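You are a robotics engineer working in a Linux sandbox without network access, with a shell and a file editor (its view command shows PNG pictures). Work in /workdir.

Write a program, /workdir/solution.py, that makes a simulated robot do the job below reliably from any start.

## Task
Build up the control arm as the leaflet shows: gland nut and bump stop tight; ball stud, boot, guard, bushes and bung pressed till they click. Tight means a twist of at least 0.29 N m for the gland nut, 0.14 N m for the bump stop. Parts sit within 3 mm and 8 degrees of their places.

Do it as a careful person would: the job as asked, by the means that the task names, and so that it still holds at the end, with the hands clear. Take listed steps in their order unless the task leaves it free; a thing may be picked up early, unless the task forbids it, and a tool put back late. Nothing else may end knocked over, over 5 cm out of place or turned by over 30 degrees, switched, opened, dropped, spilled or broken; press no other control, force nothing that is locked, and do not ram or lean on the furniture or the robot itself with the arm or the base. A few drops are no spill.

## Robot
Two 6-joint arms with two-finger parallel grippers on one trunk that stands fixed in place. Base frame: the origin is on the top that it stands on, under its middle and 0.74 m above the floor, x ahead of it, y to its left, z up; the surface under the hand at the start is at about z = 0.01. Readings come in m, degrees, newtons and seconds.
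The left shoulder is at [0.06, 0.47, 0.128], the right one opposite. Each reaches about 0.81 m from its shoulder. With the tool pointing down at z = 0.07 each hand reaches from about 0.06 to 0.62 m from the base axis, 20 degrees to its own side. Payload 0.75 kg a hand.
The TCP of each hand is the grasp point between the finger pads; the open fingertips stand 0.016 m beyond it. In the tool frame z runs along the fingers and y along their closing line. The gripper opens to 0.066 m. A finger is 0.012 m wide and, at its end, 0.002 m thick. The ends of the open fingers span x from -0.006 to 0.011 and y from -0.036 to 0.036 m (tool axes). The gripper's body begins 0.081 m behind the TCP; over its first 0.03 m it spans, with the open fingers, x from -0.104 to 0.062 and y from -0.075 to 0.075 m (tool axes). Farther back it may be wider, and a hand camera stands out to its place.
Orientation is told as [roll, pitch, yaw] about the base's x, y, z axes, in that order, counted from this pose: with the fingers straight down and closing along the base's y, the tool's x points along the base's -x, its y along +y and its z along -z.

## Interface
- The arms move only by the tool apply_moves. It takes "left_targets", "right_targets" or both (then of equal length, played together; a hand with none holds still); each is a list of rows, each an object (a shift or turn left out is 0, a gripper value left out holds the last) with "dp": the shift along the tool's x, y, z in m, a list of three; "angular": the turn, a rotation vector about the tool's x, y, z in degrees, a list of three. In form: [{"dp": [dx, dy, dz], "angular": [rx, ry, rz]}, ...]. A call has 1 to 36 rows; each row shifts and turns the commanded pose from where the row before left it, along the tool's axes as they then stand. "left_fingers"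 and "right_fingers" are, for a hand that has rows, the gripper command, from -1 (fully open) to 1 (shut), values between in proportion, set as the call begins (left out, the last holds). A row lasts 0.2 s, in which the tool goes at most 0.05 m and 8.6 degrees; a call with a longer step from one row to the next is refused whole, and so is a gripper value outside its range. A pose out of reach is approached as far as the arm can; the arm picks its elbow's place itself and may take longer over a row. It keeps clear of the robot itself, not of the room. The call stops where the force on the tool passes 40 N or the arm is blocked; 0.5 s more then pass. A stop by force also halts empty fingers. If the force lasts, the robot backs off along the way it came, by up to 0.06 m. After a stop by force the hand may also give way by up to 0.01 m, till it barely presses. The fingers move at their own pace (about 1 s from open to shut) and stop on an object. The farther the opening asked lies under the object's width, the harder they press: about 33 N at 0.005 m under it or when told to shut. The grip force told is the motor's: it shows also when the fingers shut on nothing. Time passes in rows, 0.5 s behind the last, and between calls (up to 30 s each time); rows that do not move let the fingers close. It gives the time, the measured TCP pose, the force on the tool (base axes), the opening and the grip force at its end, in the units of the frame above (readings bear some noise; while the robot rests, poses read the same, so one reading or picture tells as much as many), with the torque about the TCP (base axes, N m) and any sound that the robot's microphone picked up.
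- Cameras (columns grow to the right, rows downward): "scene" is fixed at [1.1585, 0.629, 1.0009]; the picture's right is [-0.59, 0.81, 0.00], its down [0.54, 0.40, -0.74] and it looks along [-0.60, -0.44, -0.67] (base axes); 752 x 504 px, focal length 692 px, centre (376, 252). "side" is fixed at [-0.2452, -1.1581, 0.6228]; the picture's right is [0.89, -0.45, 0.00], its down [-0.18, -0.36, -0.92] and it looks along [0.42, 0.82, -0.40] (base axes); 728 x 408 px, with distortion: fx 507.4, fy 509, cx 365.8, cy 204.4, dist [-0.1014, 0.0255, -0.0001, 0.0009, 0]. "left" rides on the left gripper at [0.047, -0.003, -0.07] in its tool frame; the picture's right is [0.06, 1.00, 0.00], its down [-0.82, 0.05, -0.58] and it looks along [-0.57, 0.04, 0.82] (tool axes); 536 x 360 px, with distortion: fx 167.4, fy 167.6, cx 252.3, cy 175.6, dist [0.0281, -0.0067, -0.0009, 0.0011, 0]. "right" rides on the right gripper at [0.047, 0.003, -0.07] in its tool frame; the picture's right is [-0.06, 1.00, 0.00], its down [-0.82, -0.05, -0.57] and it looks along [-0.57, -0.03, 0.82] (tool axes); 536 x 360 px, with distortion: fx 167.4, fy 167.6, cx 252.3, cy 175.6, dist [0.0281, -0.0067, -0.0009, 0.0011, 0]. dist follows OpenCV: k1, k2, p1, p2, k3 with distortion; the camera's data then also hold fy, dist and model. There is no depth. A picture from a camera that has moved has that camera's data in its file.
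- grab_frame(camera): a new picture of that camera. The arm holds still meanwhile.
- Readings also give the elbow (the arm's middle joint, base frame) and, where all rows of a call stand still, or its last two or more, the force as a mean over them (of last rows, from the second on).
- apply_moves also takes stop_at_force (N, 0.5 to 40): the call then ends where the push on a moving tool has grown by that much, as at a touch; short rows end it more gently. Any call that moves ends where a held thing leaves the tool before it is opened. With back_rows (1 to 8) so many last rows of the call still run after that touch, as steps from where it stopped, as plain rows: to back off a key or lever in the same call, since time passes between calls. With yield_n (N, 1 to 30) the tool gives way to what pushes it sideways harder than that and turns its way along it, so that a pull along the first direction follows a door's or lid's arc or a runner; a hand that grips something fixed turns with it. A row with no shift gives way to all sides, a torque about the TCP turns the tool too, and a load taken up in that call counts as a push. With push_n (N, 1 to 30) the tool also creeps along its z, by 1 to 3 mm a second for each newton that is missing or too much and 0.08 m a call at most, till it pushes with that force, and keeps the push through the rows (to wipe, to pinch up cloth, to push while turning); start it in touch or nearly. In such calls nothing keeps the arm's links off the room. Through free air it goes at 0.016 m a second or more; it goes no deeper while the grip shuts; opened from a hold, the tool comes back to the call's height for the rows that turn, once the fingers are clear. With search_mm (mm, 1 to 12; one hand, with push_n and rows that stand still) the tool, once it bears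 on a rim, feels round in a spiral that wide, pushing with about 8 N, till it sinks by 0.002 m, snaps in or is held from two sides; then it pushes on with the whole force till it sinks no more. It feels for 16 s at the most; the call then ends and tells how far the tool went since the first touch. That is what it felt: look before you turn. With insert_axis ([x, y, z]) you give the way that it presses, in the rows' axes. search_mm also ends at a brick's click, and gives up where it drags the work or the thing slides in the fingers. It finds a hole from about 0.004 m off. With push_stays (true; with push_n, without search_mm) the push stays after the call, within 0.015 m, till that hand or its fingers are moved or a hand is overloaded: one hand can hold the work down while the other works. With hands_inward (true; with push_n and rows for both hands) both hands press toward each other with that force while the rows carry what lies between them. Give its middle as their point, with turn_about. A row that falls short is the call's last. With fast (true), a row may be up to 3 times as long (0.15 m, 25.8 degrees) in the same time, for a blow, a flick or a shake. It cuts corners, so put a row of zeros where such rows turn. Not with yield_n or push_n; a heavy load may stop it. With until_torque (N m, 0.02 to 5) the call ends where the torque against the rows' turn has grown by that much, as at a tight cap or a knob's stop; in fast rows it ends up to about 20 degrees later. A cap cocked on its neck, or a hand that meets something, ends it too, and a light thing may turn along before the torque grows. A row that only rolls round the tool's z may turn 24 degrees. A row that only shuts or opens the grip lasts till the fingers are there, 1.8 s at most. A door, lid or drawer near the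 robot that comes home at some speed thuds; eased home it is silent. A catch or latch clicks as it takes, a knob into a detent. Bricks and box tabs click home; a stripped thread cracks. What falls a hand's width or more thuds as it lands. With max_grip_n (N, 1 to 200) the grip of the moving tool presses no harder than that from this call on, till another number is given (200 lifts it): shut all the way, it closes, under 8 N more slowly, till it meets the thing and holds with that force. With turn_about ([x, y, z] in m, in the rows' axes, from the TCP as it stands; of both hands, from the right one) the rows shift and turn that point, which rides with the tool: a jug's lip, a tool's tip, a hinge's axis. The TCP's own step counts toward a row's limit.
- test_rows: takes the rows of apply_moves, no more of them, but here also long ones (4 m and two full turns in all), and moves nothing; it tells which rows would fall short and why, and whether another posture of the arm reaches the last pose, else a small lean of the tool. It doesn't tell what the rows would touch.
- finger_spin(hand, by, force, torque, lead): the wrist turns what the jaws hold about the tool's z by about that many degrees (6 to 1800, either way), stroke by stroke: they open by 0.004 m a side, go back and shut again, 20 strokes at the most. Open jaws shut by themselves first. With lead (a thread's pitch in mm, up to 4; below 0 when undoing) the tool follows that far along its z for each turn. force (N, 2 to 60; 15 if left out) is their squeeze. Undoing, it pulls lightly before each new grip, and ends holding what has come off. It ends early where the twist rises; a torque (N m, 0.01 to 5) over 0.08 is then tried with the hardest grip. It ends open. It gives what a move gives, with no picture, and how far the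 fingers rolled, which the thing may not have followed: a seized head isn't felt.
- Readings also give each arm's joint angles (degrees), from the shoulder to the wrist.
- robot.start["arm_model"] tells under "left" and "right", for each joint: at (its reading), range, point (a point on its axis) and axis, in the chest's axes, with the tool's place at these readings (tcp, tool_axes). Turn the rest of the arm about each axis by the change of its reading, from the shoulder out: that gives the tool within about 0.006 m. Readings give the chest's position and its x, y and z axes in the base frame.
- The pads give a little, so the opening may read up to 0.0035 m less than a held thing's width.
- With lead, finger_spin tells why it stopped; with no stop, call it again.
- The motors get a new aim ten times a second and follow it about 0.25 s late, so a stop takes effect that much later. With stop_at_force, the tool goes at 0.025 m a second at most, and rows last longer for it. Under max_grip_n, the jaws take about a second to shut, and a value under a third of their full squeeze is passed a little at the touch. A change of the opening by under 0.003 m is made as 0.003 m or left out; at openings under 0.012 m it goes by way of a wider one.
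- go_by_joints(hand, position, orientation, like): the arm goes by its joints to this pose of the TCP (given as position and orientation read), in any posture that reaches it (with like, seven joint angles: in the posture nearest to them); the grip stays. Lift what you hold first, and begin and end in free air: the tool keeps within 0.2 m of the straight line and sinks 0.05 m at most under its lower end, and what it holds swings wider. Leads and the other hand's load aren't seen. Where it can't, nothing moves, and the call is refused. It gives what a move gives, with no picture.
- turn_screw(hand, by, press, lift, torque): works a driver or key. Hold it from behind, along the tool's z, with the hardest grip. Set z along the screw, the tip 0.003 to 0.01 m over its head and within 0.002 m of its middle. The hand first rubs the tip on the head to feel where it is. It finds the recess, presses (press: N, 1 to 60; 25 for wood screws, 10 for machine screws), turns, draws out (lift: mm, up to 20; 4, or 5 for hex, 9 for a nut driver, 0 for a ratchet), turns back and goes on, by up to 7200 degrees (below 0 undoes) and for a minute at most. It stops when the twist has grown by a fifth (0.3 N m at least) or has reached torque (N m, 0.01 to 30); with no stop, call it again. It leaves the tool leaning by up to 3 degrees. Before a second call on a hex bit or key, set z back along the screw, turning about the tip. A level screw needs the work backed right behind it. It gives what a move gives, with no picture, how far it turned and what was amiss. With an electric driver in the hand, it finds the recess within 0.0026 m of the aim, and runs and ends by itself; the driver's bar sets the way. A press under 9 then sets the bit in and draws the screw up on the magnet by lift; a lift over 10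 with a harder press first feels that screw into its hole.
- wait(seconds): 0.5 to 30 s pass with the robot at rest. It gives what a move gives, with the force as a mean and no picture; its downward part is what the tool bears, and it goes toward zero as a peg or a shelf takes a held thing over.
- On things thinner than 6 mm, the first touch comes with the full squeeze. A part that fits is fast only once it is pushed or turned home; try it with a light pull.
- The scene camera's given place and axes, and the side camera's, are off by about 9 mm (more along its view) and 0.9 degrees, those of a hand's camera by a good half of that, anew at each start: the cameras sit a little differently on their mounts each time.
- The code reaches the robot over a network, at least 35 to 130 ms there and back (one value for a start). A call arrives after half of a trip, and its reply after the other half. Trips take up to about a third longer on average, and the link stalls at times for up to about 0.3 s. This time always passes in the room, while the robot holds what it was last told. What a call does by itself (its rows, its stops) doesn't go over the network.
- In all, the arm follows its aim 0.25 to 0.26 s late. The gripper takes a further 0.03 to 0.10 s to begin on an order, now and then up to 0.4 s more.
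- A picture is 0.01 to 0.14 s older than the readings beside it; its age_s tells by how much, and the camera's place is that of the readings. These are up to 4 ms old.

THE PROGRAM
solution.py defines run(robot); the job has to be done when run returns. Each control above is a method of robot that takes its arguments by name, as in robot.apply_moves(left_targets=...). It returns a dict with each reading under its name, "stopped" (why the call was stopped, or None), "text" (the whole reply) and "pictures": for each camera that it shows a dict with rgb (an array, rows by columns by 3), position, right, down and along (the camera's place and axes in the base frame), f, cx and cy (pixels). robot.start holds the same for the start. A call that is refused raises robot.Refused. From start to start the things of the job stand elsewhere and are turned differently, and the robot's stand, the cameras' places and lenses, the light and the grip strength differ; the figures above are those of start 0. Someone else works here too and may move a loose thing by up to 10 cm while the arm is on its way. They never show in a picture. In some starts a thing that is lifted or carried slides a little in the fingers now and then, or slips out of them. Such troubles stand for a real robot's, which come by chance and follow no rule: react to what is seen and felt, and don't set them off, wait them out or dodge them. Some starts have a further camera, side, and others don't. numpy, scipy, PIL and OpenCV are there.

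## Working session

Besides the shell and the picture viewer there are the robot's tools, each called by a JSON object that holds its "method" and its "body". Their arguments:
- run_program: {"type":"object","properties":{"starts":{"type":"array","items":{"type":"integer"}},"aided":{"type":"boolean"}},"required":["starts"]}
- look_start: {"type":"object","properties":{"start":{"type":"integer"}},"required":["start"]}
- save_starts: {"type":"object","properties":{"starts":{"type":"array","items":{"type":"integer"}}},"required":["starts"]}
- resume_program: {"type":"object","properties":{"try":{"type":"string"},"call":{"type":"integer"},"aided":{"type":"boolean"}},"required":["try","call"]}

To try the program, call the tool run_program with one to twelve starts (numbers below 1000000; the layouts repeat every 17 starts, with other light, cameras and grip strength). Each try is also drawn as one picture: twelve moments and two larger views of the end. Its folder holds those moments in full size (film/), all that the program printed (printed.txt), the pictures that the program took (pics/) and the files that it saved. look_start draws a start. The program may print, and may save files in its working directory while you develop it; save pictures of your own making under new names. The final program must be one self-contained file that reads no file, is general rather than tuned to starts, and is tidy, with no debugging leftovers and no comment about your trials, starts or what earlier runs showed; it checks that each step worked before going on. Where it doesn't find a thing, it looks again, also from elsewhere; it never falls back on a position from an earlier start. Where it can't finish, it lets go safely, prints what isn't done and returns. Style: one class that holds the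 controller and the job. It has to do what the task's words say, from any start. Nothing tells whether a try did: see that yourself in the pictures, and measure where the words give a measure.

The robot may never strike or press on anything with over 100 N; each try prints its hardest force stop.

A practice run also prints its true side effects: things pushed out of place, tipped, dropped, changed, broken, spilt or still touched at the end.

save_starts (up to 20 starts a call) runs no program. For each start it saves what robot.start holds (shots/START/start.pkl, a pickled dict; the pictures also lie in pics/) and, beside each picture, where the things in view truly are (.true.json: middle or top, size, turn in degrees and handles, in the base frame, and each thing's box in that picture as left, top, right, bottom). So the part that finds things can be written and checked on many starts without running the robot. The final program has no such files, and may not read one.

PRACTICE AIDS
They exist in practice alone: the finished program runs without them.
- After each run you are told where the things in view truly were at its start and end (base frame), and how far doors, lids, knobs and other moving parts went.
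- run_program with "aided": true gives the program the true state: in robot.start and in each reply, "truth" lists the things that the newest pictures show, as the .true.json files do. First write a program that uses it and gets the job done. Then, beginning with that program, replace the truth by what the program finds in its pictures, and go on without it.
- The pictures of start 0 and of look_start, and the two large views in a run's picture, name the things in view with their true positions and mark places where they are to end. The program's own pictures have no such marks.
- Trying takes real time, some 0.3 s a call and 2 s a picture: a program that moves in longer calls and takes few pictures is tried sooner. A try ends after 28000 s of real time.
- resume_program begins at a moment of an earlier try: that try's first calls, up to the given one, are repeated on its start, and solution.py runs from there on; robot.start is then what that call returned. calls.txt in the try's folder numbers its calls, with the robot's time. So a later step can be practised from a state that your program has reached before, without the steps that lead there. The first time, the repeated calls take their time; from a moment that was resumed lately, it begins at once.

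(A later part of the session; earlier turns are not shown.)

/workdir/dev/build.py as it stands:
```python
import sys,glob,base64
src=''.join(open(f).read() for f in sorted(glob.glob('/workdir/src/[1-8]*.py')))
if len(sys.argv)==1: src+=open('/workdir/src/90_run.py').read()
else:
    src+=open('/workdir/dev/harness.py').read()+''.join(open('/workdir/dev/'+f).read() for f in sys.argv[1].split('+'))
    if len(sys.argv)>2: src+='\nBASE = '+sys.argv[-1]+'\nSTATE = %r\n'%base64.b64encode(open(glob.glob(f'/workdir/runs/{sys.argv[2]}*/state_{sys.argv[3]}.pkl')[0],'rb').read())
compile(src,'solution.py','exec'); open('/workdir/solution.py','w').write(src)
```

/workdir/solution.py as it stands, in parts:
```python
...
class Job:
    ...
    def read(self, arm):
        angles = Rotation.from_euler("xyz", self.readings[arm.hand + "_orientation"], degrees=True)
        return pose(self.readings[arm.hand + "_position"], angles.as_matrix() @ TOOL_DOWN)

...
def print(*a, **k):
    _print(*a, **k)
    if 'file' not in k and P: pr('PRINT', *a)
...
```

```bash
cd /workdir/dev; for s in 29 30; do grep -h "PRINT" ../runs/027_start$s/out.txt; done; n=$(grep "get round" ../runs/027_start30/out.txt | head -1 | sed 's/\[//; s/ .*//'); W=190 ./lg 27 30 $((n-14)) $((n+30))
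```

```text
[168 266s] PRINT gland nut: it slipped out of the fingers; trying again
[414 637s] PRINT small arm bush: it caught on the way into its seat; trying again
[622 901s] PRINT The control arm is built up.
[431 625s] PRINT bush sleeve: the fingers didn't get round it; trying again
[612 891s] PRINT The control arm is built up.
[417 609s] . r probe/sink tip [1.2 -0.2 71.7 0.6 0.2] w11.9 F [0.8, 1.1, 1.5] 
[418 610s] . r probe/sink tip [1.2 0.7 71.4 0.6 0.6] w11.8 F [-1.0, -0.9, 8.4] 
[419 611s] . r probe/let_go/relax/exert tip [1. 0.4 71.6 0.4 0.5] w11.9 F [-0.5, -0.6, 0.1] 
[420 612s] . r probe/let_go tip [1. 0.5 71.6 0.4 0.5] w15.9 F [-2.3, -0.9, -0.5] 
[421 613s] . r probe/let_go/lift tip [0.1 -0.3 82.2 -0.2 -0.2] w15.9 F [0.2, -0.5, -1.1] 
[422 614s] . r lift tip [-0.1 -0.3 85.3 -0.4 -0.2] w15.9 F [-0.2, -0.1, -1.9] 
[422 614s] CHECKPOINT 422 STEP bush sleeve
[422 614s] plan bsleeve(0.635,-0.402)0.89 right fit cost 5.4 lean 10 q [9. 45. 55. -7. 72. 41.]
[423 618s] . r approach/travel tip [635.4 -400.8 111.5 9.2 -3.2] w65.6 F [0.6, -0.8, 1.3] 
[424 618s] scan + bsleeve(0.634,-0.402)0.90 -
[425 620s] . r pick tip [635.5 -401.1 61. 8.6 -5.3] w65.6 F [0.9, -0.3, 1.6] 
[426 620s] close bsleeve(0.633,-0.402)0.91 lift -0.7 [([0.633, -0.401, 0.024], 0), ([0.435, -0.155, 0.046], 0)]
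[427 621s] . r pick tip [634.6 -401. 58.4 8.5 -5.3] w40.6 F [-4.2, -1.1, 0.3] 
[428 622s] . r pick/sink tip [633.4 -401.2 49.1 8.4 -5.2] w40.6 F [2.6, -0.1, 1.2] 
[429 623s] . r pick/sink tip [632.3 -399.9 35.1 8.7 -4.8] w40.6 F [1.6, -0.5, 0.2] 
[430 624s] . r pick/sink tip [633.6 -401.3 34.7 9. -4.9] w40.6 F [-4.1, 0.1, 3.6] 
[431 625s] . r pick/sink tip [634.8 -401.5 34.7 9.3 -5.] w40.6 F [-1.0, 1.3, 8.1] 
[431 625s] PRINT bush sleeve: the fingers didn't get round it; trying again
[432 626s] . r back_off/let_go/relax/exert tip [635.2 -401.6 34.8 9.3 -5.1] w40.6 F [-3.8, 0.0, 0.0] 
[433 627s] . r back_off/let_go tip [635.3 -401.6 34.8 9.3 -5.1] w50.6 F [-5.7, 0.0, 0.3] 
[434 629s] . r back_off/let_go/lift tip [620.7 -405.2 154.1 8.4 -5.3] w50.6 F [5.4, 0.5, -0.4] 
[435 631s] . r approach/recover/inspect/visit/travel tip [581.1 -362.7 66.6 -0.1 -0.4] w65.6 F [7.4, 1.1, -0.1] 
[437 636s] . r approach/recover/inspect/visit/travel tip [540.7 -468.4 127.7 0.5 0.8] w65.6 F [4.1, -0.1, 0.5] 
[438 636s] scan + bsleeve(0.634,-0.402)0.87 -
[438 636s] INSPECT [634. -402.] bsleeve(0.635,-0.402)0.87 [([0.633, -0.401, 0.024], 0), ([0.435, -0.155, 0.046], 0)] 0/0:0.87/86 90/33:0.47/-22 90/-147:0.46/-24 90/-34:0.54/-33 90/146:0.52/-
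[438 636s] plan bsleeve(0.635,-0.402)0.87 right fit cost 5.6 lean 10 q [10. 50. 47. -10. 80. 71.]
[439 643s] . r approach/travel tip [626.2 -404.9 107. 5.3 -8.9] w65.6 F [-6.2, -0.7, -0.5] 
[440 644s] . r pick tip [639. -402.3 64.4 5.8 -8.8] w65.6 F [1.0, 0.0, 1.9] 
[441 644s] close bsleeve(0.634,-0.401)0.95 lift -0.3 [([0.633, -0.401, 0.024], 0), ([0.435, -0.155, 0.046], 0)]
[442 646s] . r pick tip [638.1 -401.8 60.8 5.6 -8.6] w40.6 F [-6.5, -1.6, -1.2] 
[443 647s] . r pick/sink tip [635.3 -401.4 52.8 4.8 -8.5] w40.6 F [2.4, 0.0, 0.6] 
[444 648s] . r pick/sink tip [633.9 -401.7 36.5 4.8 -8.5] w40.6 F [3.3, 0.1, 2.4] 
[445 649s] . r pick/sink tip [634.2 -401.5 31.5 5. -8.5] w40.6 F [2.9, -0.1, 0.6] 
[446 650s] . r pick/take/lift tip [633.5 -401.6 32. 4.9 -8.8] w16.9 F [3.4, 0.2, 2.8] 
[447 651s] . r pick/take/shut tip [633.5 -401.6 32. 4.9 -8.8] w16.9 F [3.1, 1.1, 2.2] 
[448 652s] . r pick/take/lift part [630.6 -402.6 26.8 1. 0.3] w16.9 F [-0.9, -0.4, -1.8] 
[449 652s] inhand 0.95/108 [-1.1, 0.1, -0.2, -0.0, -0.3, 0.0] grip 31.9 at [0.632, -0.403, 0.051] [([0.631, -0.402, 0.051], 1), ([0.435, -0.155, 0.046], 0)]
[450 659s] . r hover/travel part [311.7 -88.7 104.3 -1.4 1.3] w16.9 F [2.2, 4.5, 0.1] 
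[451 661s] . r hover part [312.6 -84.6 93.3 -0.7 -0.9] w16.9 F [0.3, 0.1, 1.7] 
[452 661s] inhand 0.69/78 0.65/72 0.67/74 0.70/75 0.66/72 0.60/73 0.61/74 0.57/70 [-0.0, -0.2, -0.6, -0.0, -0.1, 0.0] grip 31.3 at [0.312, -0.085, 0.118] [([0.311, -0.084, 0.117], 1), ([0.43
[452 661s] local [0. -0.2 -0.9 -0.3 0.] 0.68/202
[453 662s] . r engage/sink part [-0. 0.8 86.9 -0. -0.5] w16.9 F [-0.1, 0.1, 1.4] 
[454 664s] . r engage/sink part [-0.8 -0.1 73.9 0.2 -0.1] w16.9 F [-0.6, 0.0, 0.8] 
[455 664s] . r engage/sink part [1.5 -1.1 69.4 -0. 0.5] w16.9 F [0.2, -0.7, 1.5] 
[456 666s] . r engage/press part [1.1 0.3 68. -0.2 0.2] w16.9 F [-1.6, -1.9, 4.3] {'push_n': 4} 
[457 668s] . r engage/press part [0.9 0.4 67.7 -0.2 0.2] w16.9 F [-2.6, -1.5, 5.7] {'push_n': 4} 
[458 675s] . r engage/press part [-0.5 0.8 38.9 -0.2 -0.2] w16.9 F [-0.6, -2.2, 4.4] {'push_n': 7, 'search_mm': 3} {'stopped': 'row 6 (right hand): it sank and bears again, or is held from t
[459 676s] . r let_go/relax/exert part [-0.4 0.8 39.1 -0.3 -0.1] w16.9 F [-1.2, 0.5, -0.2] 
[460 678s] . r let_go tip [0.4 -1. 70.8 5.3 8.3] w40.9 F [1.1, -0.4, 0.0] 
[461 678s] . r let_go/lift tip [-0.5 -2.3 81.4 4.9 7.6] w40.9 F [0.5, 0.9, -1.9] 
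```

```bash
cd /workdir/dev; n=$(grep "it caught" ../runs/027_start29/out.txt | head -1 | sed 's/\[//; s/ .*//'); W=190 ./lg 27 29 $((n-24)) $((n+26))
```

```text
[390 582s] . r probe/let_go tip [3.3 1.8 68.9 0. 0.] w34.0 F [0.9, -0.2, -0.1] 
[391 582s] . r probe/let_go/lift tip [2. 1.2 80.2 -0.7 -0.4] w34.0 F [1.1, 1.2, -3.1] 
[392 583s] . r lift tip [2.5 1.7 84.9 -0.7 -0.4] w34.0 F [0.7, 1.4, -2.3] 
[392 583s] CHECKPOINT 392 STEP small arm bush
[392 583s] plan sbush(0.610,-0.460)0.98 right fit cost 1.2 lean 0 q [1. 45. 53. 0. 82. 1.]
[393 587s] . r approach/travel tip [608. -456.9 103.4 0.8 1.3] w66.0 F [-5.8, -0.8, -1.0] 
[394 587s] scan + sbush(0.611,-0.460)0.92 -
[395 589s] . r pick tip [616.6 -460.4 62.1 0.4 0.2] w66.0 F [0.3, -0.2, 1.4] 
[396 589s] close sbush(0.611,-0.460)0.84 lift -0.2 [([0.61, -0.459, 0.022], 0)]
[397 590s] . r pick tip [616.5 -460.3 61.8 0.3 0.2] w66.0 F [0.7, -0.6, 1.5] 
[398 591s] . r pick/sink tip [608.7 -459.9 40.9 -1.3 -0.] w66.0 F [5.1, 0.1, 0.2] 
[399 592s] . r pick/sink tip [609.8 -459.8 35.1 -0.8 -0.1] w66.0 F [7.6, -0.8, -0.8] 
[400 593s] . r pick/take/lift tip [608.7 -459.4 35.2 -0.7 -0.2] w47.2 F [-1.5, -0.3, -0.4] 
[401 594s] . r pick/take/shut tip [608.8 -459.4 35.5 -0.6 -0.2] w47.2 F [-1.0, 0.0, 0.5] 
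[402 595s] . r pick/take/lift part [609. -459.5 33.4 0.5 0.] w47.2 F [1.1, 0.7, -2.6] 
[403 595s] inhand 0.59/39 0.92/50 0.98/54 0.98/54 0.99/56 0.99/57 0.73/50 0.63/45 [0.8, 0.2, 0.6, 0.0, -5.0, -0.0] grip 36.1 at [0.61, -0.459, 0.055] [([0.607, -0.459, 0.057], 1)]
[404 600s] . r hover/travel part [313.9 -181.9 108.7 -2.6 0.4] w47.2 F [0.4, -0.3, -0.2] 
[405 602s] . r hover part [309.4 -184. 72.6 -0.2 0.] w47.2 F [0.1, 0.2, 1.2] 
[406 602s] inhand 0.64/38 0.66/35 0.61/32 0.62/33 0.65/39 0.52/38 0.59/44 0.59/44 [-0.1, 0.0, -0.0, -0.0, 0.0, -0.0] grip 36.1 at [0.309, -0.184, 0.095] [([0.308, -0.186, 0.096], 5)]
[406 602s] local [-0.1 0.2 -1.1 -0.3 0.] 0.80/201
[407 603s] . r engage/sink part [0.3 -0.8 65.5 0.2 0.] w47.2 F [0.0, 0.8, 0.1] 
[408 604s] . r engage/sink part [0.7 0.3 60.6 -0.2 -0.1] w47.2 F [-0.4, 0.0, -0.2] 
[409 606s] . r engage/press part [1.3 0.7 55.7 -0.4 -0.2] w47.2 F [-0.4, 0.0, 7.6] {'push_n': 4} 
[410 608s] . r engage/press part [1.4 0.7 55.7 -0.4 -0.2] w47.2 F [0.5, 1.2, 3.3] {'push_n': 4} 
[411 627s] . r engage/press part [1.7 1. 41.3 -0.5 0.1] w47.2 F [0.4, 2.0, 0.6] {'push_n': 7, 'search_mm': 3} {'stopped': 'row 6 (right hand): it sank and bears again, or is held from two si
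[412 628s] . r engage/sink part [1.7 1.1 40.9 -0.4 0.] w47.2 F [-2.6, -3.0, 8.3] 
[413 629s] . r engage/press part [1.6 0.8 40.7 -0.4 0.] w47.2 F [-1.2, -3.1, 5.2] {'push_n': 4} 
[414 637s] . r engage/press part [1. 0.4 32.5 -0.7 -0.7] w47.2 F [-0.1, -0.8, 0.1] {'push_n': 7, 'search_mm': 3} {'stopped': 'row 6 (right hand): it sank and bears again, or is held from two
[414 637s] PRINT small arm bush: it caught on the way into its seat; trying again
[415 638s] . r back_off/lift part [310. -184.8 79.1 -0.3 0.3] w47.2 F [1.2, 1.1, -3.3] 
[416 638s] inhand 0.75/45 [-0.7, -0.1, -0.1, 0.0, 0.0, 0.0] grip 36.1 at [0.31, -0.184, 0.101] [([0.309, -0.186, 0.103], 2)]
[417 640s] . r hover/travel part [311.5 -182.4 107.8 -0.8 -0.4] w47.2 F [1.8, 1.6, 0.0] 
[418 642s] . r hover part [310.5 -181.6 77.4 -0.3 -0.6] w47.2 F [0.6, 0.4, 0.4] 
[419 642s] inhand 0.79/48 [-0.1, 0.0, 0.1, 0.0, 0.1, 0.0] grip 36.2 at [0.31, -0.182, 0.1] [([0.309, -0.183, 0.101], 1)]
[419 642s] local [-0.2 0.4 -1.6 -0.2 -0.] 0.79/203
[420 643s] . r engage/sink part [-0.1 0.4 70.7 0.1 -0.4] w47.2 F [-0.4, -0.6, -0.3] 
[421 644s] . r engage/sink part [0.2 0.2 63.8 0.1 -0.2] w47.2 F [0.7, 0.4, 0.8] 
[422 645s] . r engage/sink part [1.4 -1.9 60.7 -0.1 0.3] w47.2 F [1.0, -0.1, 0.3] 
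[423 646s] . r engage/press part [1.3 -0.2 53.1 -0.2 0.2] w47.2 F [0.8, 0.8, 0.7] {'push_n': 4} 
[424 648s] . r engage/press part [1.1 -0.1 45.6 -0.1 0.3] w47.2 F [0.2, 1.6, 1.4] {'push_n': 4} 
[425 649s] . r engage/sink part [1.1 -0.2 38.8 -0.4 -0.] w47.2 F [0.7, 0.6, 0.9] 
[426 650s] . r engage/sink part [0.9 0.2 28.1 0.1 0.1] w47.2 F [1.2, -0.5, 1.1] 
[427 651s] . r engage/sink part [0.8 -0.1 26.1 -0. -0.1] w47.2 F [1.2, 0.5, 1.3] 
[428 653s] . r engage/press part [0.8 -0.1 24.7 -0. -0.2] w47.2 F [1.8, -0.3, 6.4] {'push_n': 4} 
[429 654s] . r let_go/relax/exert part [0.8 -0.2 24.8 0. -0.2] w47.2 F [-1.8, -1.6, -0.7] 
[430 655s] . r let_go tip [0.8 -0.5 62. -3.7 -3.6] w66.0 F [-1.2, -2.9, -0.1] 
[431 656s] . r let_go/lift tip [-0.4 -1.8 78.9 -4.4 -4.4] w66.0 F [0.2, 0.0, -1.9] 
[432 657s] . r probe tip [2.7 1.9 88.1 0.1 0.4] w28.0 F [3.2, 2.6, -0.4] 
[433 658s] . r probe tip [2.7 1.9 88.1 0.1 0.4] w28.0 F [1.9, 3.5, -0.2] 
[434 659s] . r probe/sink tip [0.2 0.3 81.7 0.5 0.1] w28.0 F [2.1, 2.0, 0.5] 
[435 660s] . r probe/sink tip [-0. 1.1 79.3 0.7 0.4] w28.0 F [0.1, -0.2, -0.1] 
[436 661s] . r probe/sink tip [-0. 0.4 74.5 0.1 0.5] w28.0 F [-0.1, 0.0, 2.8] 
[437 662s] . r probe/sink tip [-0.4 -0.3 70.8 -0.3 0.1] w28.0 F [-2.2, -1.3, 3.3] 
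[438 663s] . r probe/sink tip [0. 0.1 70.7 -0.2 -0.] w28.0 F [-4.1, -3.0, 11.6] 
[439 664s] . r probe/press_home/exert tip [-0.5 -0.1 70.4 -0. -0.1] w28.0 F [2.0, 2.9, 19.6] 
[440 665s] . r probe/press_home/exert tip [-0.4 -0.3 69.5 -0.2 0.1] w27.8 F [2.2, 2.5, 24.3] {'heard': 'snap'}
```

```bash
cd /workdir; cat src/10_geometry.py src/20_vision.py src/90_run.py
```

```text
"""Builds up the control arm: ball joint, bushes, sleeves, bump stop and bung.

Every thing is found by fitting its outline to the edges in the hand cameras'
pictures. The clamped arm on its plate also serves as the gauge against which
each robot arm's joint errors are measured.
"""
import re
from functools import partial
from itertools import compress, product
from types import SimpleNamespace

import cv2
import numpy as np
from scipy.spatial.transform import Rotation

MM = 0.001
DEG = np.pi / 180
X_AXIS, Y_AXIS, Z_AXIS = np.eye(3)
HANDS = ("left", "right")


# ---------------------------------------------------------------- poses

def turn(vector):
    """The rotation matrix of a rotation vector."""
    return cv2.Rodrigues(np.asarray(vector, float))[0]


def turn_vector(rotation):
    return Rotation.from_matrix(rotation).as_rotvec()


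def pose(position=(0, 0, 0), rotation=np.eye(3)):
    result = np.eye(4)
    result[:3, :3], result[:3, 3] = rotation, position
    return result


def inverse(frame):
    return pose(-frame[:3, :3].T @ frame[:3, 3], frame[:3, :3].T)


def nudge(twist):
    """The pose given by three shifts and a rotation vector."""
    return pose(twist[:3], turn(twist[3:6]))


def twist_of(frame):
    return np.r_[frame[:3, 3], turn_vector(frame[:3, :3])]


def on_table(x, y, yaw=0.0):
    return pose((x, y, 0), turn(Z_AXIS * yaw))


def shifted(frame, shifts):
    """A stack of poses: a frame moved by each of the shifts."""
    frames = np.tile(frame, (len(shifts), 1, 1))
    frames[:, :3, 3] += shifts
    return frames


def level_poses(places):
    """A stack of poses on the table, from rows of x, y and yaw."""
    frames = shifted(np.eye(4), places * [1, 1, 0])
    frames[:, :3, :3] = Rotation.from_rotvec(places * Z_AXIS).as_matrix()
    return frames


def carry(frame, points):
    return points @ frame[:3, :3].T + frame[:3, 3]


def raised(frame, height):
    return pose(Z_AXIS * height) @ frame


def adjoint(frame):
    """Takes a twist in a frame's own axes into the axes that it is given in."""
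    rotation = frame[:3, :3]
    return np.block([[rotation, np.cross(np.eye(3), frame[:3, 3]) @ rotation],
                     [np.zeros((3, 3)), rotation]])


def spread(shift, angle, frame=np.eye(4)):
    """A twist's covariance, from deviations (mm, degrees) in a frame's axes."""
    scale = np.r_[np.ones(3) * shift * MM, np.ones(3) * angle * DEG]
    root = adjoint(frame) * scale
    return root @ root.T


def unit(vectors):
    return vectors / (np.linalg.norm(vectors, axis=-1, keepdims=True) + 1e-12)


# ---------------------------------------------------------------- the arm

TOOL_DOWN = np.diag([-1.0, 1.0, -1.0])
JOINT_AXES = np.array([Z_AXIS, Y_AXIS, Y_AXIS, Z_AXIS, Y_AXIS, Z_AXIS])
LINKS = np.array([[0.05955, 0, 0.3], [0, 0, 0.2], [0, 0, 0.1], [0, 0, 0.1048],
                  [0, 0, 0.095]])
STIFFNESS = np.array([250, 380, 190, 80, 80, 80])
# How far the six joints, the shoulder's place and its lean may be off their readings.
ARM_DOUBT = np.r_[np.array([1.5, 0.5, 0.5, 3.5, 2.5, 3]) * DEG, np.array([10, 4, 2]) * MM, [0.3 * DEG] * 2]


def arm_chain(shoulder, joints):
    """The tool's pose, and each joint's axis and a point on it."""
    rotation, points, axes = turn(Z_AXIS * joints[0]), [shoulder] * 2, [Z_AXIS]
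    for axis, link, angle in zip(JOINT_AXES[1:], LINKS, joints[1:]):
        axes.append(rotation @ axis)
        rotation = rotation @ turn(axis * angle)
        points.append(points[-1] + rotation @ link)
    return pose(points[-1], rotation), np.array(axes), np.array(points[:-1])


def jacobian(shoulder, joints):
    """The tool's shift and turn, in base axes, for a turn of each joint."""
    tool, axes, points = arm_chain(shoulder, joints)
    return np.c_[np.cross(axes, tool[:3, 3] - points), axes].T


def wrist_offset(shoulder, tool):
    return tool[:3, 3] - tool[:3, 2] * LINKS[3:, 2].sum() - shoulder


def arm_joints(shoulder, tool):
    """The joint angles for a tool pose, with the elbow up and the wrist bent down."""
    wrist = wrist_offset(shoulder, tool)
    upper, fore = np.linalg.norm(LINKS[0]), LINKS[1:3, 2].sum()
    bend = np.arccos(np.clip((wrist @ wrist - upper ** 2 - fore ** 2) / (2 * upper * fore), -1, 1))
    crank = np.arctan2(LINKS[0, 0], LINKS[0, 2])
    waist = np.arctan2(wrist[1], wrist[0])
    lean = (np.arctan2(np.hypot(*wrist[:2]), wrist[2])
            - np.arctan2(fore * np.sin(bend), upper + fore * np.cos(bend)))
    rest = (turn(Z_AXIS * waist) @ turn(Y_AXIS * (lean + bend))).T @ tool[:3, :3]
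    return np.array([waist, lean - crank, bend + crank, np.arctan2(rest[1, 2], rest[0, 2]),
                     np.arccos(np.clip(rest[2, 2], -1, 1)), np.arctan2(rest[2, 1], -rest[2, 0])])


def true_pose(shoulder, errors, read):
    """Where the tool is when the arm, with these errors, reads this pose."""
    tool = arm_chain(np.zeros(3), arm_joints(shoulder, read) + errors[:6])[0]
    return pose(shoulder + errors[6:9], turn([*errors[9:], 0])) @ tool


def read_pose(shoulder, errors, tool):
    """What the arm reads when the tool truly is at this pose."""
    read = tool
    for _ in range(4):
        read = read @ inverse(true_pose(shoulder, errors, read)) @ tool
    return read


def robust_fit(residuals, start):
    """Least squares in which residuals far beyond 3 count little."""
    values = np.array(start, float)
    for _ in range(3):
        base = residuals(values)
        slopes = np.stack([(residuals(values + step) - base) / 1e-6
                           for step in 1e-6 * np.eye(len(values))], 1)
        weights = np.ones(len(base))
        for _ in range(6):
            step = -np.linalg.solve((slopes.T * weights) @ slopes, slopes.T @ (weights * base))
            weights = 1 / (1 + ((base + slopes @ step) / 3) ** 2)
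        values += step
    return values


# ---------------------------------------------------------------- pictures

OPPONENT = np.array([[0.33, 0.34, 0.33], [0.9, -0.9, 0], [-0.6, -0.6, 1.2]], np.float32)
DIRECTIONS = 16
NEAREST, FARTHEST = 0.005, 0.42


def make_view(picture):
    """A picture with its lens and its read pose, as brightness and two hues."""
    u, _, v = np.linalg.svd(np.c_[picture["right"], picture["down"], picture["along"]])
    rgb = np.asarray(picture["rgb"], np.uint8)
    return SimpleNamespace(
        rgb=rgb, image=rgb @ OPPONENT.T, read=pose(picture["position"], u @ v),
        focal=np.array([picture["f"], picture.get("fy", picture["f"])]),
        centre=np.array([picture["cx"], picture["cy"]]) - 0.5,
        lens=np.array(picture.get("dist", np.zeros(5))),
        masked=np.zeros(rgb.shape[:2], bool), relief=np.zeros(rgb.shape[:2], np.float16))


def pixels(view, points):
    """Where points, given in the camera's axes, show in the picture."""
    depth = np.maximum(points[..., 2], 1e-3)
    x, y = points[..., 0] / depth, points[..., 1] / depth
    k1, k2, p1, p2, k3 = view.lens
    r2 = np.minimum(x * x + y * y, 4.5)
    gain = 1 + r2 * (k1 + r2 * (k2 + r2 * k3)) + np.clip(2 * (p1 * y + p2 * x), -0.1, 0.1)
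    return np.stack([x * gain + p2 * r2, y * gain + p1 * r2], -1) * view.focal + view.centre


def pixel_index(view, spots):
    """Rows and columns; spots outside fall on the picture's masked border."""
    rows, columns = view.masked.shape
    return (np.clip(spots[..., 1] + 0.5, 0, rows - 1).astype(int),
            np.clip(spots[..., 0] + 0.5, 0, columns - 1).astype(int))


def in_sight(view, spots):
    return ~view.masked[pixel_index(view, spots)]


def sample(image, spots):
    spots = spots.astype(np.float32)
    return cv2.remap(image, spots[..., 0], spots[..., 1], cv2.INTER_LINEAR,
                     borderMode=cv2.BORDER_REPLICATE)


def cover(view, bodies, margin):
    """The pixels that convex bodies (corners in the camera's axes) take up."""
    area = np.zeros(view.masked.shape, np.uint8)
    for corners in bodies:
        ahead, behind = corners[corners[:, 2] > NEAREST], corners[corners[:, 2] <= NEAREST, None]
        if len(ahead):
            cuts = ahead + (behind - ahead) * (ahead[:, 2:] - NEAREST) / (ahead - behind)[..., 2:]
            spots = pixels(view, np.r_[ahead, cuts.reshape(-1, 3)])
            cv2.fillConvexPoly(area, cv2.convexHull(np.round(spots).astype(np.int32)), 1)
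    return cv2.dilate(area, cv2.getStructuringElement(cv2.MORPH_ELLIPSE, (2 * margin + 1,) * 2)) > 0


def project_edges(view, points, tangents):
    """Edge points in the picture, and their outward normals there."""
    spots = pixels(view, points)
    along = unit(pixels(view, points + 1e-4 * tangents) - spots)
    return spots, np.stack([-along[..., 1], along[..., 0]], -1)


def find_edges(view, spots, normals, polarity, reach):
    """For each spot: how far along its normal the picture's edge lies, how clear
    it is, and whether it gets brighter there (polarity tells what is expected)."""
    steps = np.arange(-reach - 1, reach + 1.01, 0.5)
    lines = spots[:, None] + steps[:, None] * normals[:, None]
    sideways = (normals[:, ::-1] * [1, -1])[:, None]
    profile = sum(sample(view.image, lines + k * sideways) for k in (-1, 0, 1)) / 3
    change, places = profile[:, 3:] - profile[:, :-3], (steps[3:] + steps[:-3]) / 2
    slope = np.linalg.norm(change, axis=2)
    peaks = np.zeros_like(slope)
    peaks[:, 1:-1] = (slope[:, 1:-1] >= slope[:, :-2]) & (slope[:, 1:-1] > slope[:, 2:])
    peaks *= np.where(polarity[:, None] * change[..., 0] < -0.3 * slope, 0.1, 1)
    contrast = slope / (30 + (profile[:, 3:, 0] + profile[:, :-3, 0]) / 2)
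    merit = peaks * contrast / (contrast + 0.25) * np.exp(-0.8 * (places / reach) ** 2)
    rows, best = np.arange(len(spots)), np.clip(merit.argmax(1), 1, len(places) - 2)
    before, top, after = (slope[rows, best + k] for k in (-1, 0, 1))
    fine = np.clip(0.25 * (before - after) / np.minimum(before - 2 * top + after, -1e-6), -0.25, 0.25)
    strength = contrast[rows, best] ** 2
    return (places[best] + fine, peaks[rows, best] * strength / (strength + 0.08 ** 2),
            change[rows, best, 0] / (top + 1e-6))


def fit_outline(view, guess, outline, doubt, reach):
    """Moves a thing's pose in the camera's axes till its outline lies on edges.

    outline(eye) gives the edges seen from a point, doubt is the covariance of the
    guess in the thing's axes, reach the first search range in pixels. The result's
    support is the share of the outline in sight that lies on an edge.
    """
    prior = np.zeros((7, 7))
    prior[:6, :6], prior[6, 6] = np.linalg.inv(doubt), 1 / 0.12 ** 2
    found = SimpleNamespace(pose=guess, support=0.0, seen=0.0, count=0.0, knowledge=np.zeros((6, 6)))
    rounds = 4 + int(4 * np.log(reach / 2))
    for width in np.r_[np.geomspace(reach, 2, rounds), 2]:
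        edges = outline(inverse(found.pose)[:3, 3])
        spots, normals = project_edges(view, carry(found.pose, edges[:, :3]),
                                       edges[:, 3:6] @ found.pose[:3, :3].T)
        seen = in_sight(view, spots)
        if seen.sum() < 8:
            found.support = found.seen = found.count = 0.0
            break
        found.seen = edges[seen, 6].sum() / edges[:, 6].sum()
        edges, spots, normals = edges[seen], spots[seen], normals[seen]
        offsets, clarity, rising = find_edges(view, spots, normals, edges[:, 7], width)
        by_shift = np.stack([((pixels(view, carry(found.pose, edges[:, :3] + 1e-5 * axis)) - spots)
                              * normals).sum(1) / 1e-5 for axis in np.eye(3)], 1)
        slopes = np.c_[by_shift, np.cross(edges[:, :3], by_shift), rising]
        pull = prior @ np.r_[twist_of(inverse(guess) @ found.pose), 0]
        step = np.zeros(7)
        for scale in (1.0, 0.5, 0.25, 0.25):
            weights = clarity * edges[:, 6] / (1 + ((offsets - slopes @ step) / (scale * width)) ** 2)
            knowledge = (slopes.T * weights) @ slopes * (2 / width) ** 2
            step = np.linalg.solve(knowledge + prior, slopes.T @ (weights * offsets) * (2 / width) ** 2 - pull)
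        on_edge = (np.abs(offsets - slopes @ step) < np.clip(0.7 * MM * np.linalg.norm(by_shift, axis=1), 0.9, 1.5)) * np.minimum(2 * clarity, 1)
        found.pose, found.knowledge = found.pose @ nudge(step), knowledge[:6, :6]
        found.count = on_edge @ edges[:, 6]
        found.support = found.count / edges[:, 6].sum()
    return found


def slope_maps(view, slack):
    """For each direction: how clearly an edge runs within slack pixels, across which
    the picture gets brighter that way; then the same for edges of either kind."""
    smooth = cv2.GaussianBlur(view.image, (0, 0), 0.9)
    across, down = cv2.Sobel(smooth, -1, 1, 0) / 8, cv2.Sobel(smooth, -1, 0, 1) / 8
    aa, ad, dd = (np.einsum("ijk,ijk->ij", *pair) for pair in ((across, across), (across, down), (down, down)))
    disc = cv2.getStructuringElement(cv2.MORPH_ELLIPSE, (2 * slack + 1,) * 2)
    maps = np.zeros((DIRECTIONS,) + view.masked.shape, np.uint8)
    for k, (cos, sin, _) in enumerate(np.float32(spokes(DIRECTIONS)[0][:DIRECTIONS // 2])):
        square = aa * cos ** 2 + ad * (2 * cos * sin) + dd * sin ** 2
        slope = np.sqrt(np.abs(square))
        clear = np.maximum(slope - 1.5 * np.sqrt(np.abs(aa + dd - square)), 0)
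        clear *= ~view.masked / (clear + 0.02 * (30 + smooth[..., 0]))
        rising = across[..., 0] * cos + down[..., 0] * sin
        for index, sign in ((k, 1), (k + DIRECTIONS // 2, -1)):
            fitting = clear * (sign * rising > -0.3 * slope)
            maps[index] = 255 * cv2.GaussianBlur(cv2.dilate(fitting, disc), (0, 0), 0.6 * slack)
    return np.r_[maps, np.maximum(maps, np.roll(maps, DIRECTIONS // 2, 0))]


def rate_places(view, maps, edges, places):
    """How well an outline matches at each of many poses: the summed edge clarity and
    the share of the outline that is in sight."""
    weights, results = edges[:, 6] / edges[:, 6].sum(), []
    for batch in np.array_split(inverse(view.camera) @ places, 1 + len(places) * len(edges) // 50000):
        turns = batch[:, :3, :3].transpose(0, 2, 1)
        spots, normals = project_edges(view, edges[:, :3] @ turns + batch[:, None, :3, 3], edges[:, 3:6] @ turns)
        angle = np.arctan2(normals[..., 1], normals[..., 0]) + np.pi * (edges[:, 7] < 0)
        layer = np.round(angle * DIRECTIONS / (2 * np.pi)).astype(int) % DIRECTIONS
        rows, columns = pixel_index(view, spots)
        seen = ~view.masked[rows, columns]
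        clarity = maps[layer + DIRECTIONS * (edges[:, 7] == 0), rows, columns] / 255
        results.append([(clarity * seen) @ weights, seen @ weights])
    return np.hstack(results)


def grid(*ranges):
    return np.stack(np.meshgrid(*ranges, indexing="ij"), -1).reshape(-1, len(ranges))


def best_places(places, scores, apart, count, least=0.0):
    """The indices of the best places that differ by more than apart in some coordinate."""
    chosen, scores = [], scores.copy()
    while len(chosen) < count and len(scores) and scores.max() > least:
        chosen.append(scores.argmax())
        scores[(np.abs(places - places[chosen[-1]]) < apart).all(1)] = 0
    return chosen


# ---------------------------------------------------------------- outlines
# An outline is an array of edge points. Its columns are the position, the tangent
# (anticlockwise round the thing as seen), a weight, and the polarity: 1 where the
# picture should be brighter outside, -1 where darker, 0 where either may be.

def edge_rows(points, tangents, weight, polarity):
    rows = np.empty((len(points), 8))
    rows[:, :3], rows[:, 3:6], rows[:, 6], rows[:, 7] = points, tangents, weight, polarity
    return rows[rows[:, 6] > 0]


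def line_edges(start, end, count, polarity, weight=1.0):
    start, end = np.asarray(start, float), np.asarray(end, float)
    return edge_rows(start + np.outer((np.arange(count) + 0.5) / count, end - start),
                     unit(end - start), weight, polarity)


def spokes(count):
    """Level unit vectors all round, and the tangents that go with them."""
    angles = np.arange(count) * 2 * np.pi / count
    outward = np.c_[np.cos(angles), np.sin(angles), np.zeros(count)]
    return outward, outward[:, [1, 0, 2]] * [-1, 1, 1]


def rounded(points, outward, upward, eye, radius):
    """Where the silhouette of a level edge runs if the edge is rounded off."""
    sight = unit(np.c_[((eye - points) * outward).sum(1), eye[2] - points[:, 2]])
    return points + radius * ((np.abs(sight[:, 1:]) - 1) * outward
                              + (np.abs(sight[:, :1]) - 1) * upward * Z_AXIS)


def post_edges(post, eye):
    """The edges of an upright cylinder, which may be bored."""
    outward, tangents = spokes(int(np.clip(post.radius / 0.6 / MM, 8, 40)))
    rim = post.centre + post.radius * outward
    near = ((eye - rim) * outward).sum(1) > 0
    edges = [edge_rows(rounded(rim + post.top * Z_AXIS, outward, 1, eye, post.rounding), tangents,
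                       np.where(near, post.near_weight, 1), np.where(near, -1, post.polarity)),
             edge_rows(rounded(rim + post.foot * Z_AXIS, outward, -1, eye, post.rounding), tangents,
                       near * post.foot_weight, post.polarity),
             edge_rows(post.centre + post.bore * outward + post.top * Z_AXIS, tangents,
                       0.5 * (post.bore > 0), 1)]
    away = (eye - post.centre) * [1, 1, 0]
    if np.linalg.norm(away) > 1.25 * post.radius and post.top - post.foot > 6 * MM:
        for side in (-1, 1):
            angle = side * np.arccos(post.radius / np.linalg.norm(away))
            flank = post.centre + post.radius * turn(Z_AXIS * angle) @ unit(away)
            ends = (flank + post.foot * Z_AXIS, flank + post.top * Z_AXIS)[::side]
            edges.append(line_edges(*ends, int((post.top - post.foot) / 0.005) + 1, post.polarity))
    return np.vstack(edges) * [1, 1, 1, 1, 1, 1, post.weight, 1]


def slab_edges(slab, eye):
    """The silhouette of a level slab: the foot of its near sides, the top of the far."""
    edges = [np.empty((0, 8))]
    for start, end, outward, count in zip(slab.corners, np.roll(slab.corners, -1, 0),
                                          slab.outward, slab.counts):
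        if count:
            near = (eye - start) @ outward > 0
            level = Z_AXIS * (slab.foot if near else slab.top)
            line = line_edges(start + level, end + level, count, 1 if near else slab.polarity)
            line[:, :3] = rounded(line[:, :3], outward, -1 if near else 1, eye, slab.rounding)
            edges.append(line)
    return np.vstack(edges)


def hides(solid, points, eye, margin=MM):
    """Which points a post or slab hides from the eye."""
    rays = eye - points
    levels = (np.array([[solid.foot + 0.5 * MM], [solid.top - 0.8 * MM]]) - points[:, 2]) / rays[:, 2]
    enter, leave = np.maximum(levels.min(0), 0), np.minimum(levels.max(0), 1)
    if hasattr(solid, "radius"):
        offset, run = (points - solid.centre)[:, :2], rays[:, :2]
        a, b = (run * run).sum(1) + 1e-12, (offset * run).sum(1)
        root = np.sqrt(np.maximum(b * b - a * ((offset * offset).sum(1) - (solid.radius + margin) ** 2), 0))
        return np.minimum(leave, (root - b) / a) > np.maximum(enter, -(root + b) / a)
    speed = rays @ solid.outward.T + 1e-12
    crossing = ((solid.corners * solid.outward).sum(1) + margin - points @ solid.outward.T) / speed
    return (np.minimum(leave, np.where(speed > 0, crossing, 1).min(1))
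            > np.maximum(enter, np.where(speed < 0, crossing, 0).max(1)))


def solids_outline(solids, eye):
    """The edges of posts and slabs that none of the others hides."""
    each = [(post_edges if hasattr(solid, "radius") else slab_edges)(solid, eye) for solid in solids]
    edges, owner = np.vstack(each), np.repeat(np.arange(len(each)), [len(e) for e in each])
    hidden = np.any([hides(solid, edges[:, :3], eye) & (owner != k) for k, solid in enumerate(solids)], 0)
    return edges[~hidden]


def turned_outline(kind, eye):
    """The silhouette and the visible rims of a turned part."""
    outward, tangents = spokes(48)
    radius, height = kind.profile.T
    run, rise = np.diff(kind.profile, axis=0).T
    # Each band's normal is (rise, -run); the foot and the top close the profile.
    normal = unit(np.r_[[[0, -1]], np.c_[rise, -run], [[0, 1]]])
    base = np.r_[kind.profile[:1], kind.profile]
    facing = normal[:, :1] * (outward @ eye - base[:, :1]) + normal[:, 1:] * (eye[2] - base[:, 1:]) > 0
    ring, spoke = np.nonzero(facing[:-1] != facing[1:])
    convex = normal[:-1, 0] * normal[1:, 1] - normal[:-1, 1] * normal[1:, 0] > 0
    points = [radius[ring, None] * outward[spoke] + height[ring, None] * Z_AXIS]
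    sense = np.sign((eye[2] - height[ring]) * (normal[ring, 0] + normal[ring + 1, 0])
                    - (outward[spoke] @ eye - radius[ring]) * (normal[ring, 1] + normal[ring + 1, 1]))
    edges = [edge_rows(points[0], tangents[spoke] * sense[:, None],
                       convex[ring] * radius[ring] / kind.radius, kind.polarity)]
    distance, bearing = np.hypot(*eye[:2]) + 1e-9, np.arctan2(eye[1], eye[0])
    for k in np.flatnonzero(rise > 0.9 * MM):
        cosine = (radius[k] + run[k] / rise[k] * (eye[2] - height[k])) / distance
        if abs(cosine) < 0.95:
            length = np.hypot(run[k], rise[k]) * np.sqrt(1 - cosine ** 2) * distance / np.linalg.norm(eye)
            share = length * 48 / (2 * np.pi * kind.radius)
            for side in (-1, 1):
                angle = bearing + side * np.arccos(cosine)
                ends = [(r * np.cos(angle), r * np.sin(angle), z) for r, z in kind.profile[k:k + 2]]
                edges.append(line_edges(*ends[::side], int(share) + 1, kind.polarity, share / (int(share) + 1)))
    for r, z, polarity, weight in kind.rims:
        # A rim of the profile counts here only where it is no silhouette.
        at = np.flatnonzero(np.hypot(radius - r, height - z) < 1e-6)
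        shown = facing[at[0]] & facing[at[0] + 1] if len(at) else (eye[2] - z) * (z - kind.height / 2) > 0
        edges.append(edge_rows(r * outward + z * Z_AXIS, tangents * np.sign(eye[2] - z),
                               shown * weight * r / kind.radius, polarity))
    edges = np.vstack(edges)
    if kind.mirror:
        edges[:, 6:] *= np.where(edges[:, 2:3] < kind.mirror, (0.5, 0), (2, 1))
    rays = eye - edges[:, :3]
    along = (kind.slices[:, 1] - edges[:, 2:3]) / (rays[:, 2:] + 1e-9)
    passing = np.hypot(edges[:, :1] + along * rays[:, :1], edges[:, 1:2] + along * rays[:, 1:2])
    return edges[~((along > 1e-3) & (passing < kind.slices[:, 0] - 0.1 * MM)).any(1)]


def squashed_outline(kind, direction, share, eye):
    """The outline of a turned part that is squeezed to a share of its width."""
    squash = np.eye(3) + (share - 1) * np.outer(direction, direction)
    edges = turned_outline(kind, np.linalg.solve(squash, eye))
    return np.c_[edges[:, :3] @ squash, edges[:, 3:6] @ squash, edges[:, 6:]]




def run(robot):
    Job(robot).build()
```

```bash
cd /workdir/dev; python3 build.py; cd ..; python3 -m pyflakes solution.py 2>&1 | head; awk 'length>120 {print FILENAME": "FNR": "length}' src/*.py; python3 - <<'EOF'
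import ast,re,collections
s=open('/workdir/solution.py').read(); t=ast.parse(s)
names=[]
for n in ast.walk(t):
    if isinstance(n,ast.FunctionDef): names.append(n.name)
for n in t.body:
    if isinstance(n,ast.Assign):
        for x in ast.walk(n.targets[0]):
            if isinstance(x,ast.Name): names.append(x.id)
    if isinstance(n,(ast.Import,ast.ImportFrom)): names+=[a.asname or a.name for a in n.names]
print([n for n in names if len(re.findall(r'\b%s\b'%n,s))<2])
print([n.name for n in ast.walk(t) if isinstance(n,ast.ClassDef)], len(s.splitlines()))
# unused params / locals
for f in ast.walk(t):
    if isinstance(f,ast.FunctionDef):
        loads={x.id for x in ast.walk(f) if isinstance(x,ast.Name) and isinstance(x.ctx,ast.Load)}
        st={x.id for x in ast.walk(f) if isinstance(x,ast.Name) and isinstance(x.ctx,ast.Store)}|{a.arg for a in f.args.args}
        u=[x for x in st-loads if not x.startswith('_')]
        if u: print(f.name,u)
attrs=collections.Counter(x.attr for x in ast.walk(t) if isinstance(x,ast.Attribute) and isinstance(x.ctx,ast.Load))
for c in ast.walk(t):
    if isinstance(c,ast.Call) and getattr(c.func,'id','')=='SimpleNamespace':
        print([k.arg for k in c.keywords if k.arg and not attrs[k.arg]],end=' ')
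EOF
```

```text
python3.13: No module named pyflakes
src/20_vision.py: 119: 145
src/50_core.py: 503: 123
src/50_core.py: 506: 121
src/50_core.py: 514: 123
src/50_core.py: 651: 122
['__init__']
['Job'] 1691
fit_mount ['self']
fit_fixture ['self']
[] [] [] [] [] [] [] [] [] [] 
```

```bash
cd /workdir/dev; for s in 29 30; do W=170 ./lg 27 $s 0 2000 'screw/(tighten/)?roll' | sed 's/ tip \[[^]]*\]//; s/F \[[^]]*\]//' | cut -c1-90; echo; done | head -90
```

```text
[205 342s] . l screw/roll w52.0  Tz 0.04 q6 129.0 
[207 346s] . l screw/roll w66.0  Tz 0.0 q6 -149.9 
[212 354s] . l screw/roll w50.2  Tz 0.04 q6 129.3 
[214 358s] . l screw/roll w66.0  Tz -0.02 q6 -149.2 
[219 367s] . l screw/roll w51.2  Tz 0.09 q6 129.5 
[221 371s] . l screw/roll w66.0  Tz 0.01 q6 -149.6 
[226 378s] . l screw/roll w52.0  Tz 0.09 q6 129.5 
[228 382s] . l screw/roll w66.0  Tz -0.01 q6 -149.3 
[233 388s] . l screw/roll w51.2  Tz -0.28 q6 -24.4 {'stopped': 'row 6 (left hand): the tor
[235 390s] . l screw/tighten/roll w50.8  Tz 0.07 q6 -24.6 
[236 391s] . l screw/tighten/roll w50.8  Tz 0.4 q6 -24.1 
[237 392s] . l screw/tighten/roll w50.8  Tz 0.41 q6 -21.9 
[537 776s] . r screw/roll w32.2  Tz 0.06 q6 129.5 
[540 782s] . r screw/roll w49.2  Tz -0.02 q6 -149.6 
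[545 788s] . r screw/roll w32.2  Tz 0.03 q6 129.8 
[547 792s] . r screw/roll w49.2  Tz 0.02 q6 -149.3 
[552 800s] . r screw/roll w32.8  Tz 0.05 q6 129.6 
[554 804s] . r screw/roll w48.8  Tz -0.03 q6 -149.8 
[559 812s] . r screw/roll w32.4  Tz 0.04 q6 129.1 
[561 816s] . r screw/roll w49.4  Tz -0.02 q6 -149.4 
[566 824s] . r screw/roll w32.0  Tz 0.03 q6 129.1 
[568 828s] . r screw/roll w49.2  Tz 0.02 q6 -149.2 
[573 836s] . r screw/roll w32.2  Tz -0.18 q6 34.0 {'stopped': 'row 9 (right hand): the tor
[575 838s] . r screw/tighten/roll w31.8  Tz 0.2 q6 34.3 
[576 839s] . r screw/tighten/roll w31.8  Tz 0.21 q6 36.4 
[577 840s] . r screw/tighten/roll w31.8  Tz 0.2 q6 39.0 
[578 841s] . r screw/tighten/roll w31.8  Tz 0.26 q6 41.1 
[579 842s] . r screw/tighten/roll w31.8  Tz 0.28 q6 43.7 

[184 312s] . l screw/roll w51.2  Tz 0.06 q6 129.8 
[187 317s] . l screw/roll w66.0  Tz 0.0 q6 -149.4 
[192 327s] . l screw/roll w51.2  Tz 0.05 q6 129.4 
[194 331s] . l screw/roll w66.0  Tz -0.02 q6 -149.3 
[199 340s] . l screw/roll w51.5  Tz 0.08 q6 129.2 
[202 345s] . l screw/roll w66.0  Tz 0.0 q6 -149.4 
[207 354s] . l screw/roll w51.8  Tz 0.08 q6 129.2 
[209 358s] . l screw/roll w65.8  Tz -0.02 q6 -149.3 
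[214 365s] . l screw/roll w51.2  Tz -0.3 q6 -24.7 {'stopped': 'row 7 (left hand): the torq
[216 367s] . l screw/tighten/roll w50.9  Tz 0.01 q6 -25.0 
[217 368s] . l screw/tighten/roll w50.9  Tz 0.33 q6 -24.3 
[218 369s] . l screw/tighten/roll w50.9  Tz 0.41 q6 -22.2 
[219 370s] . l screw/tighten/roll w50.9  Tz 0.45 q6 -20.2 
[521 758s] . l screw/roll w33.1  Tz 0.1 q6 129.2 
[525 764s] . l screw/roll w49.0  Tz 0.01 q6 -149.8 
[530 773s] . l screw/roll w32.6  Tz 0.0 q6 129.5 
[532 777s] . l screw/roll w48.6  Tz 0.0 q6 -149.8 
[537 786s] . l screw/roll w32.1  Tz 0.03 q6 129.4 
[539 790s] . l screw/roll w49.1  Tz 0.01 q6 -149.6 
[544 797s] . l screw/roll w32.2  Tz 0.06 q6 129.5 
[546 801s] . l screw/roll w49.2  Tz 0.02 q6 -149.6 
[551 810s] . l screw/roll w32.7  Tz 0.04 q6 129.3 
[553 814s] . l screw/roll w48.7  Tz 0.0 q6 -149.4 
[558 820s] . l screw/roll w32.1  Tz -0.28 q6 35.5 {'stopped': 'row 10 (left hand): the tor
[560 822s] . l screw/tighten/roll w31.8  Tz 0.05 q6 35.5 
[561 823s] . l screw/tighten/roll w31.7  Tz 0.25 q6 36.5 
[562 824s] . l screw/tighten/roll w31.7  Tz 0.26 q6 39.4 
```

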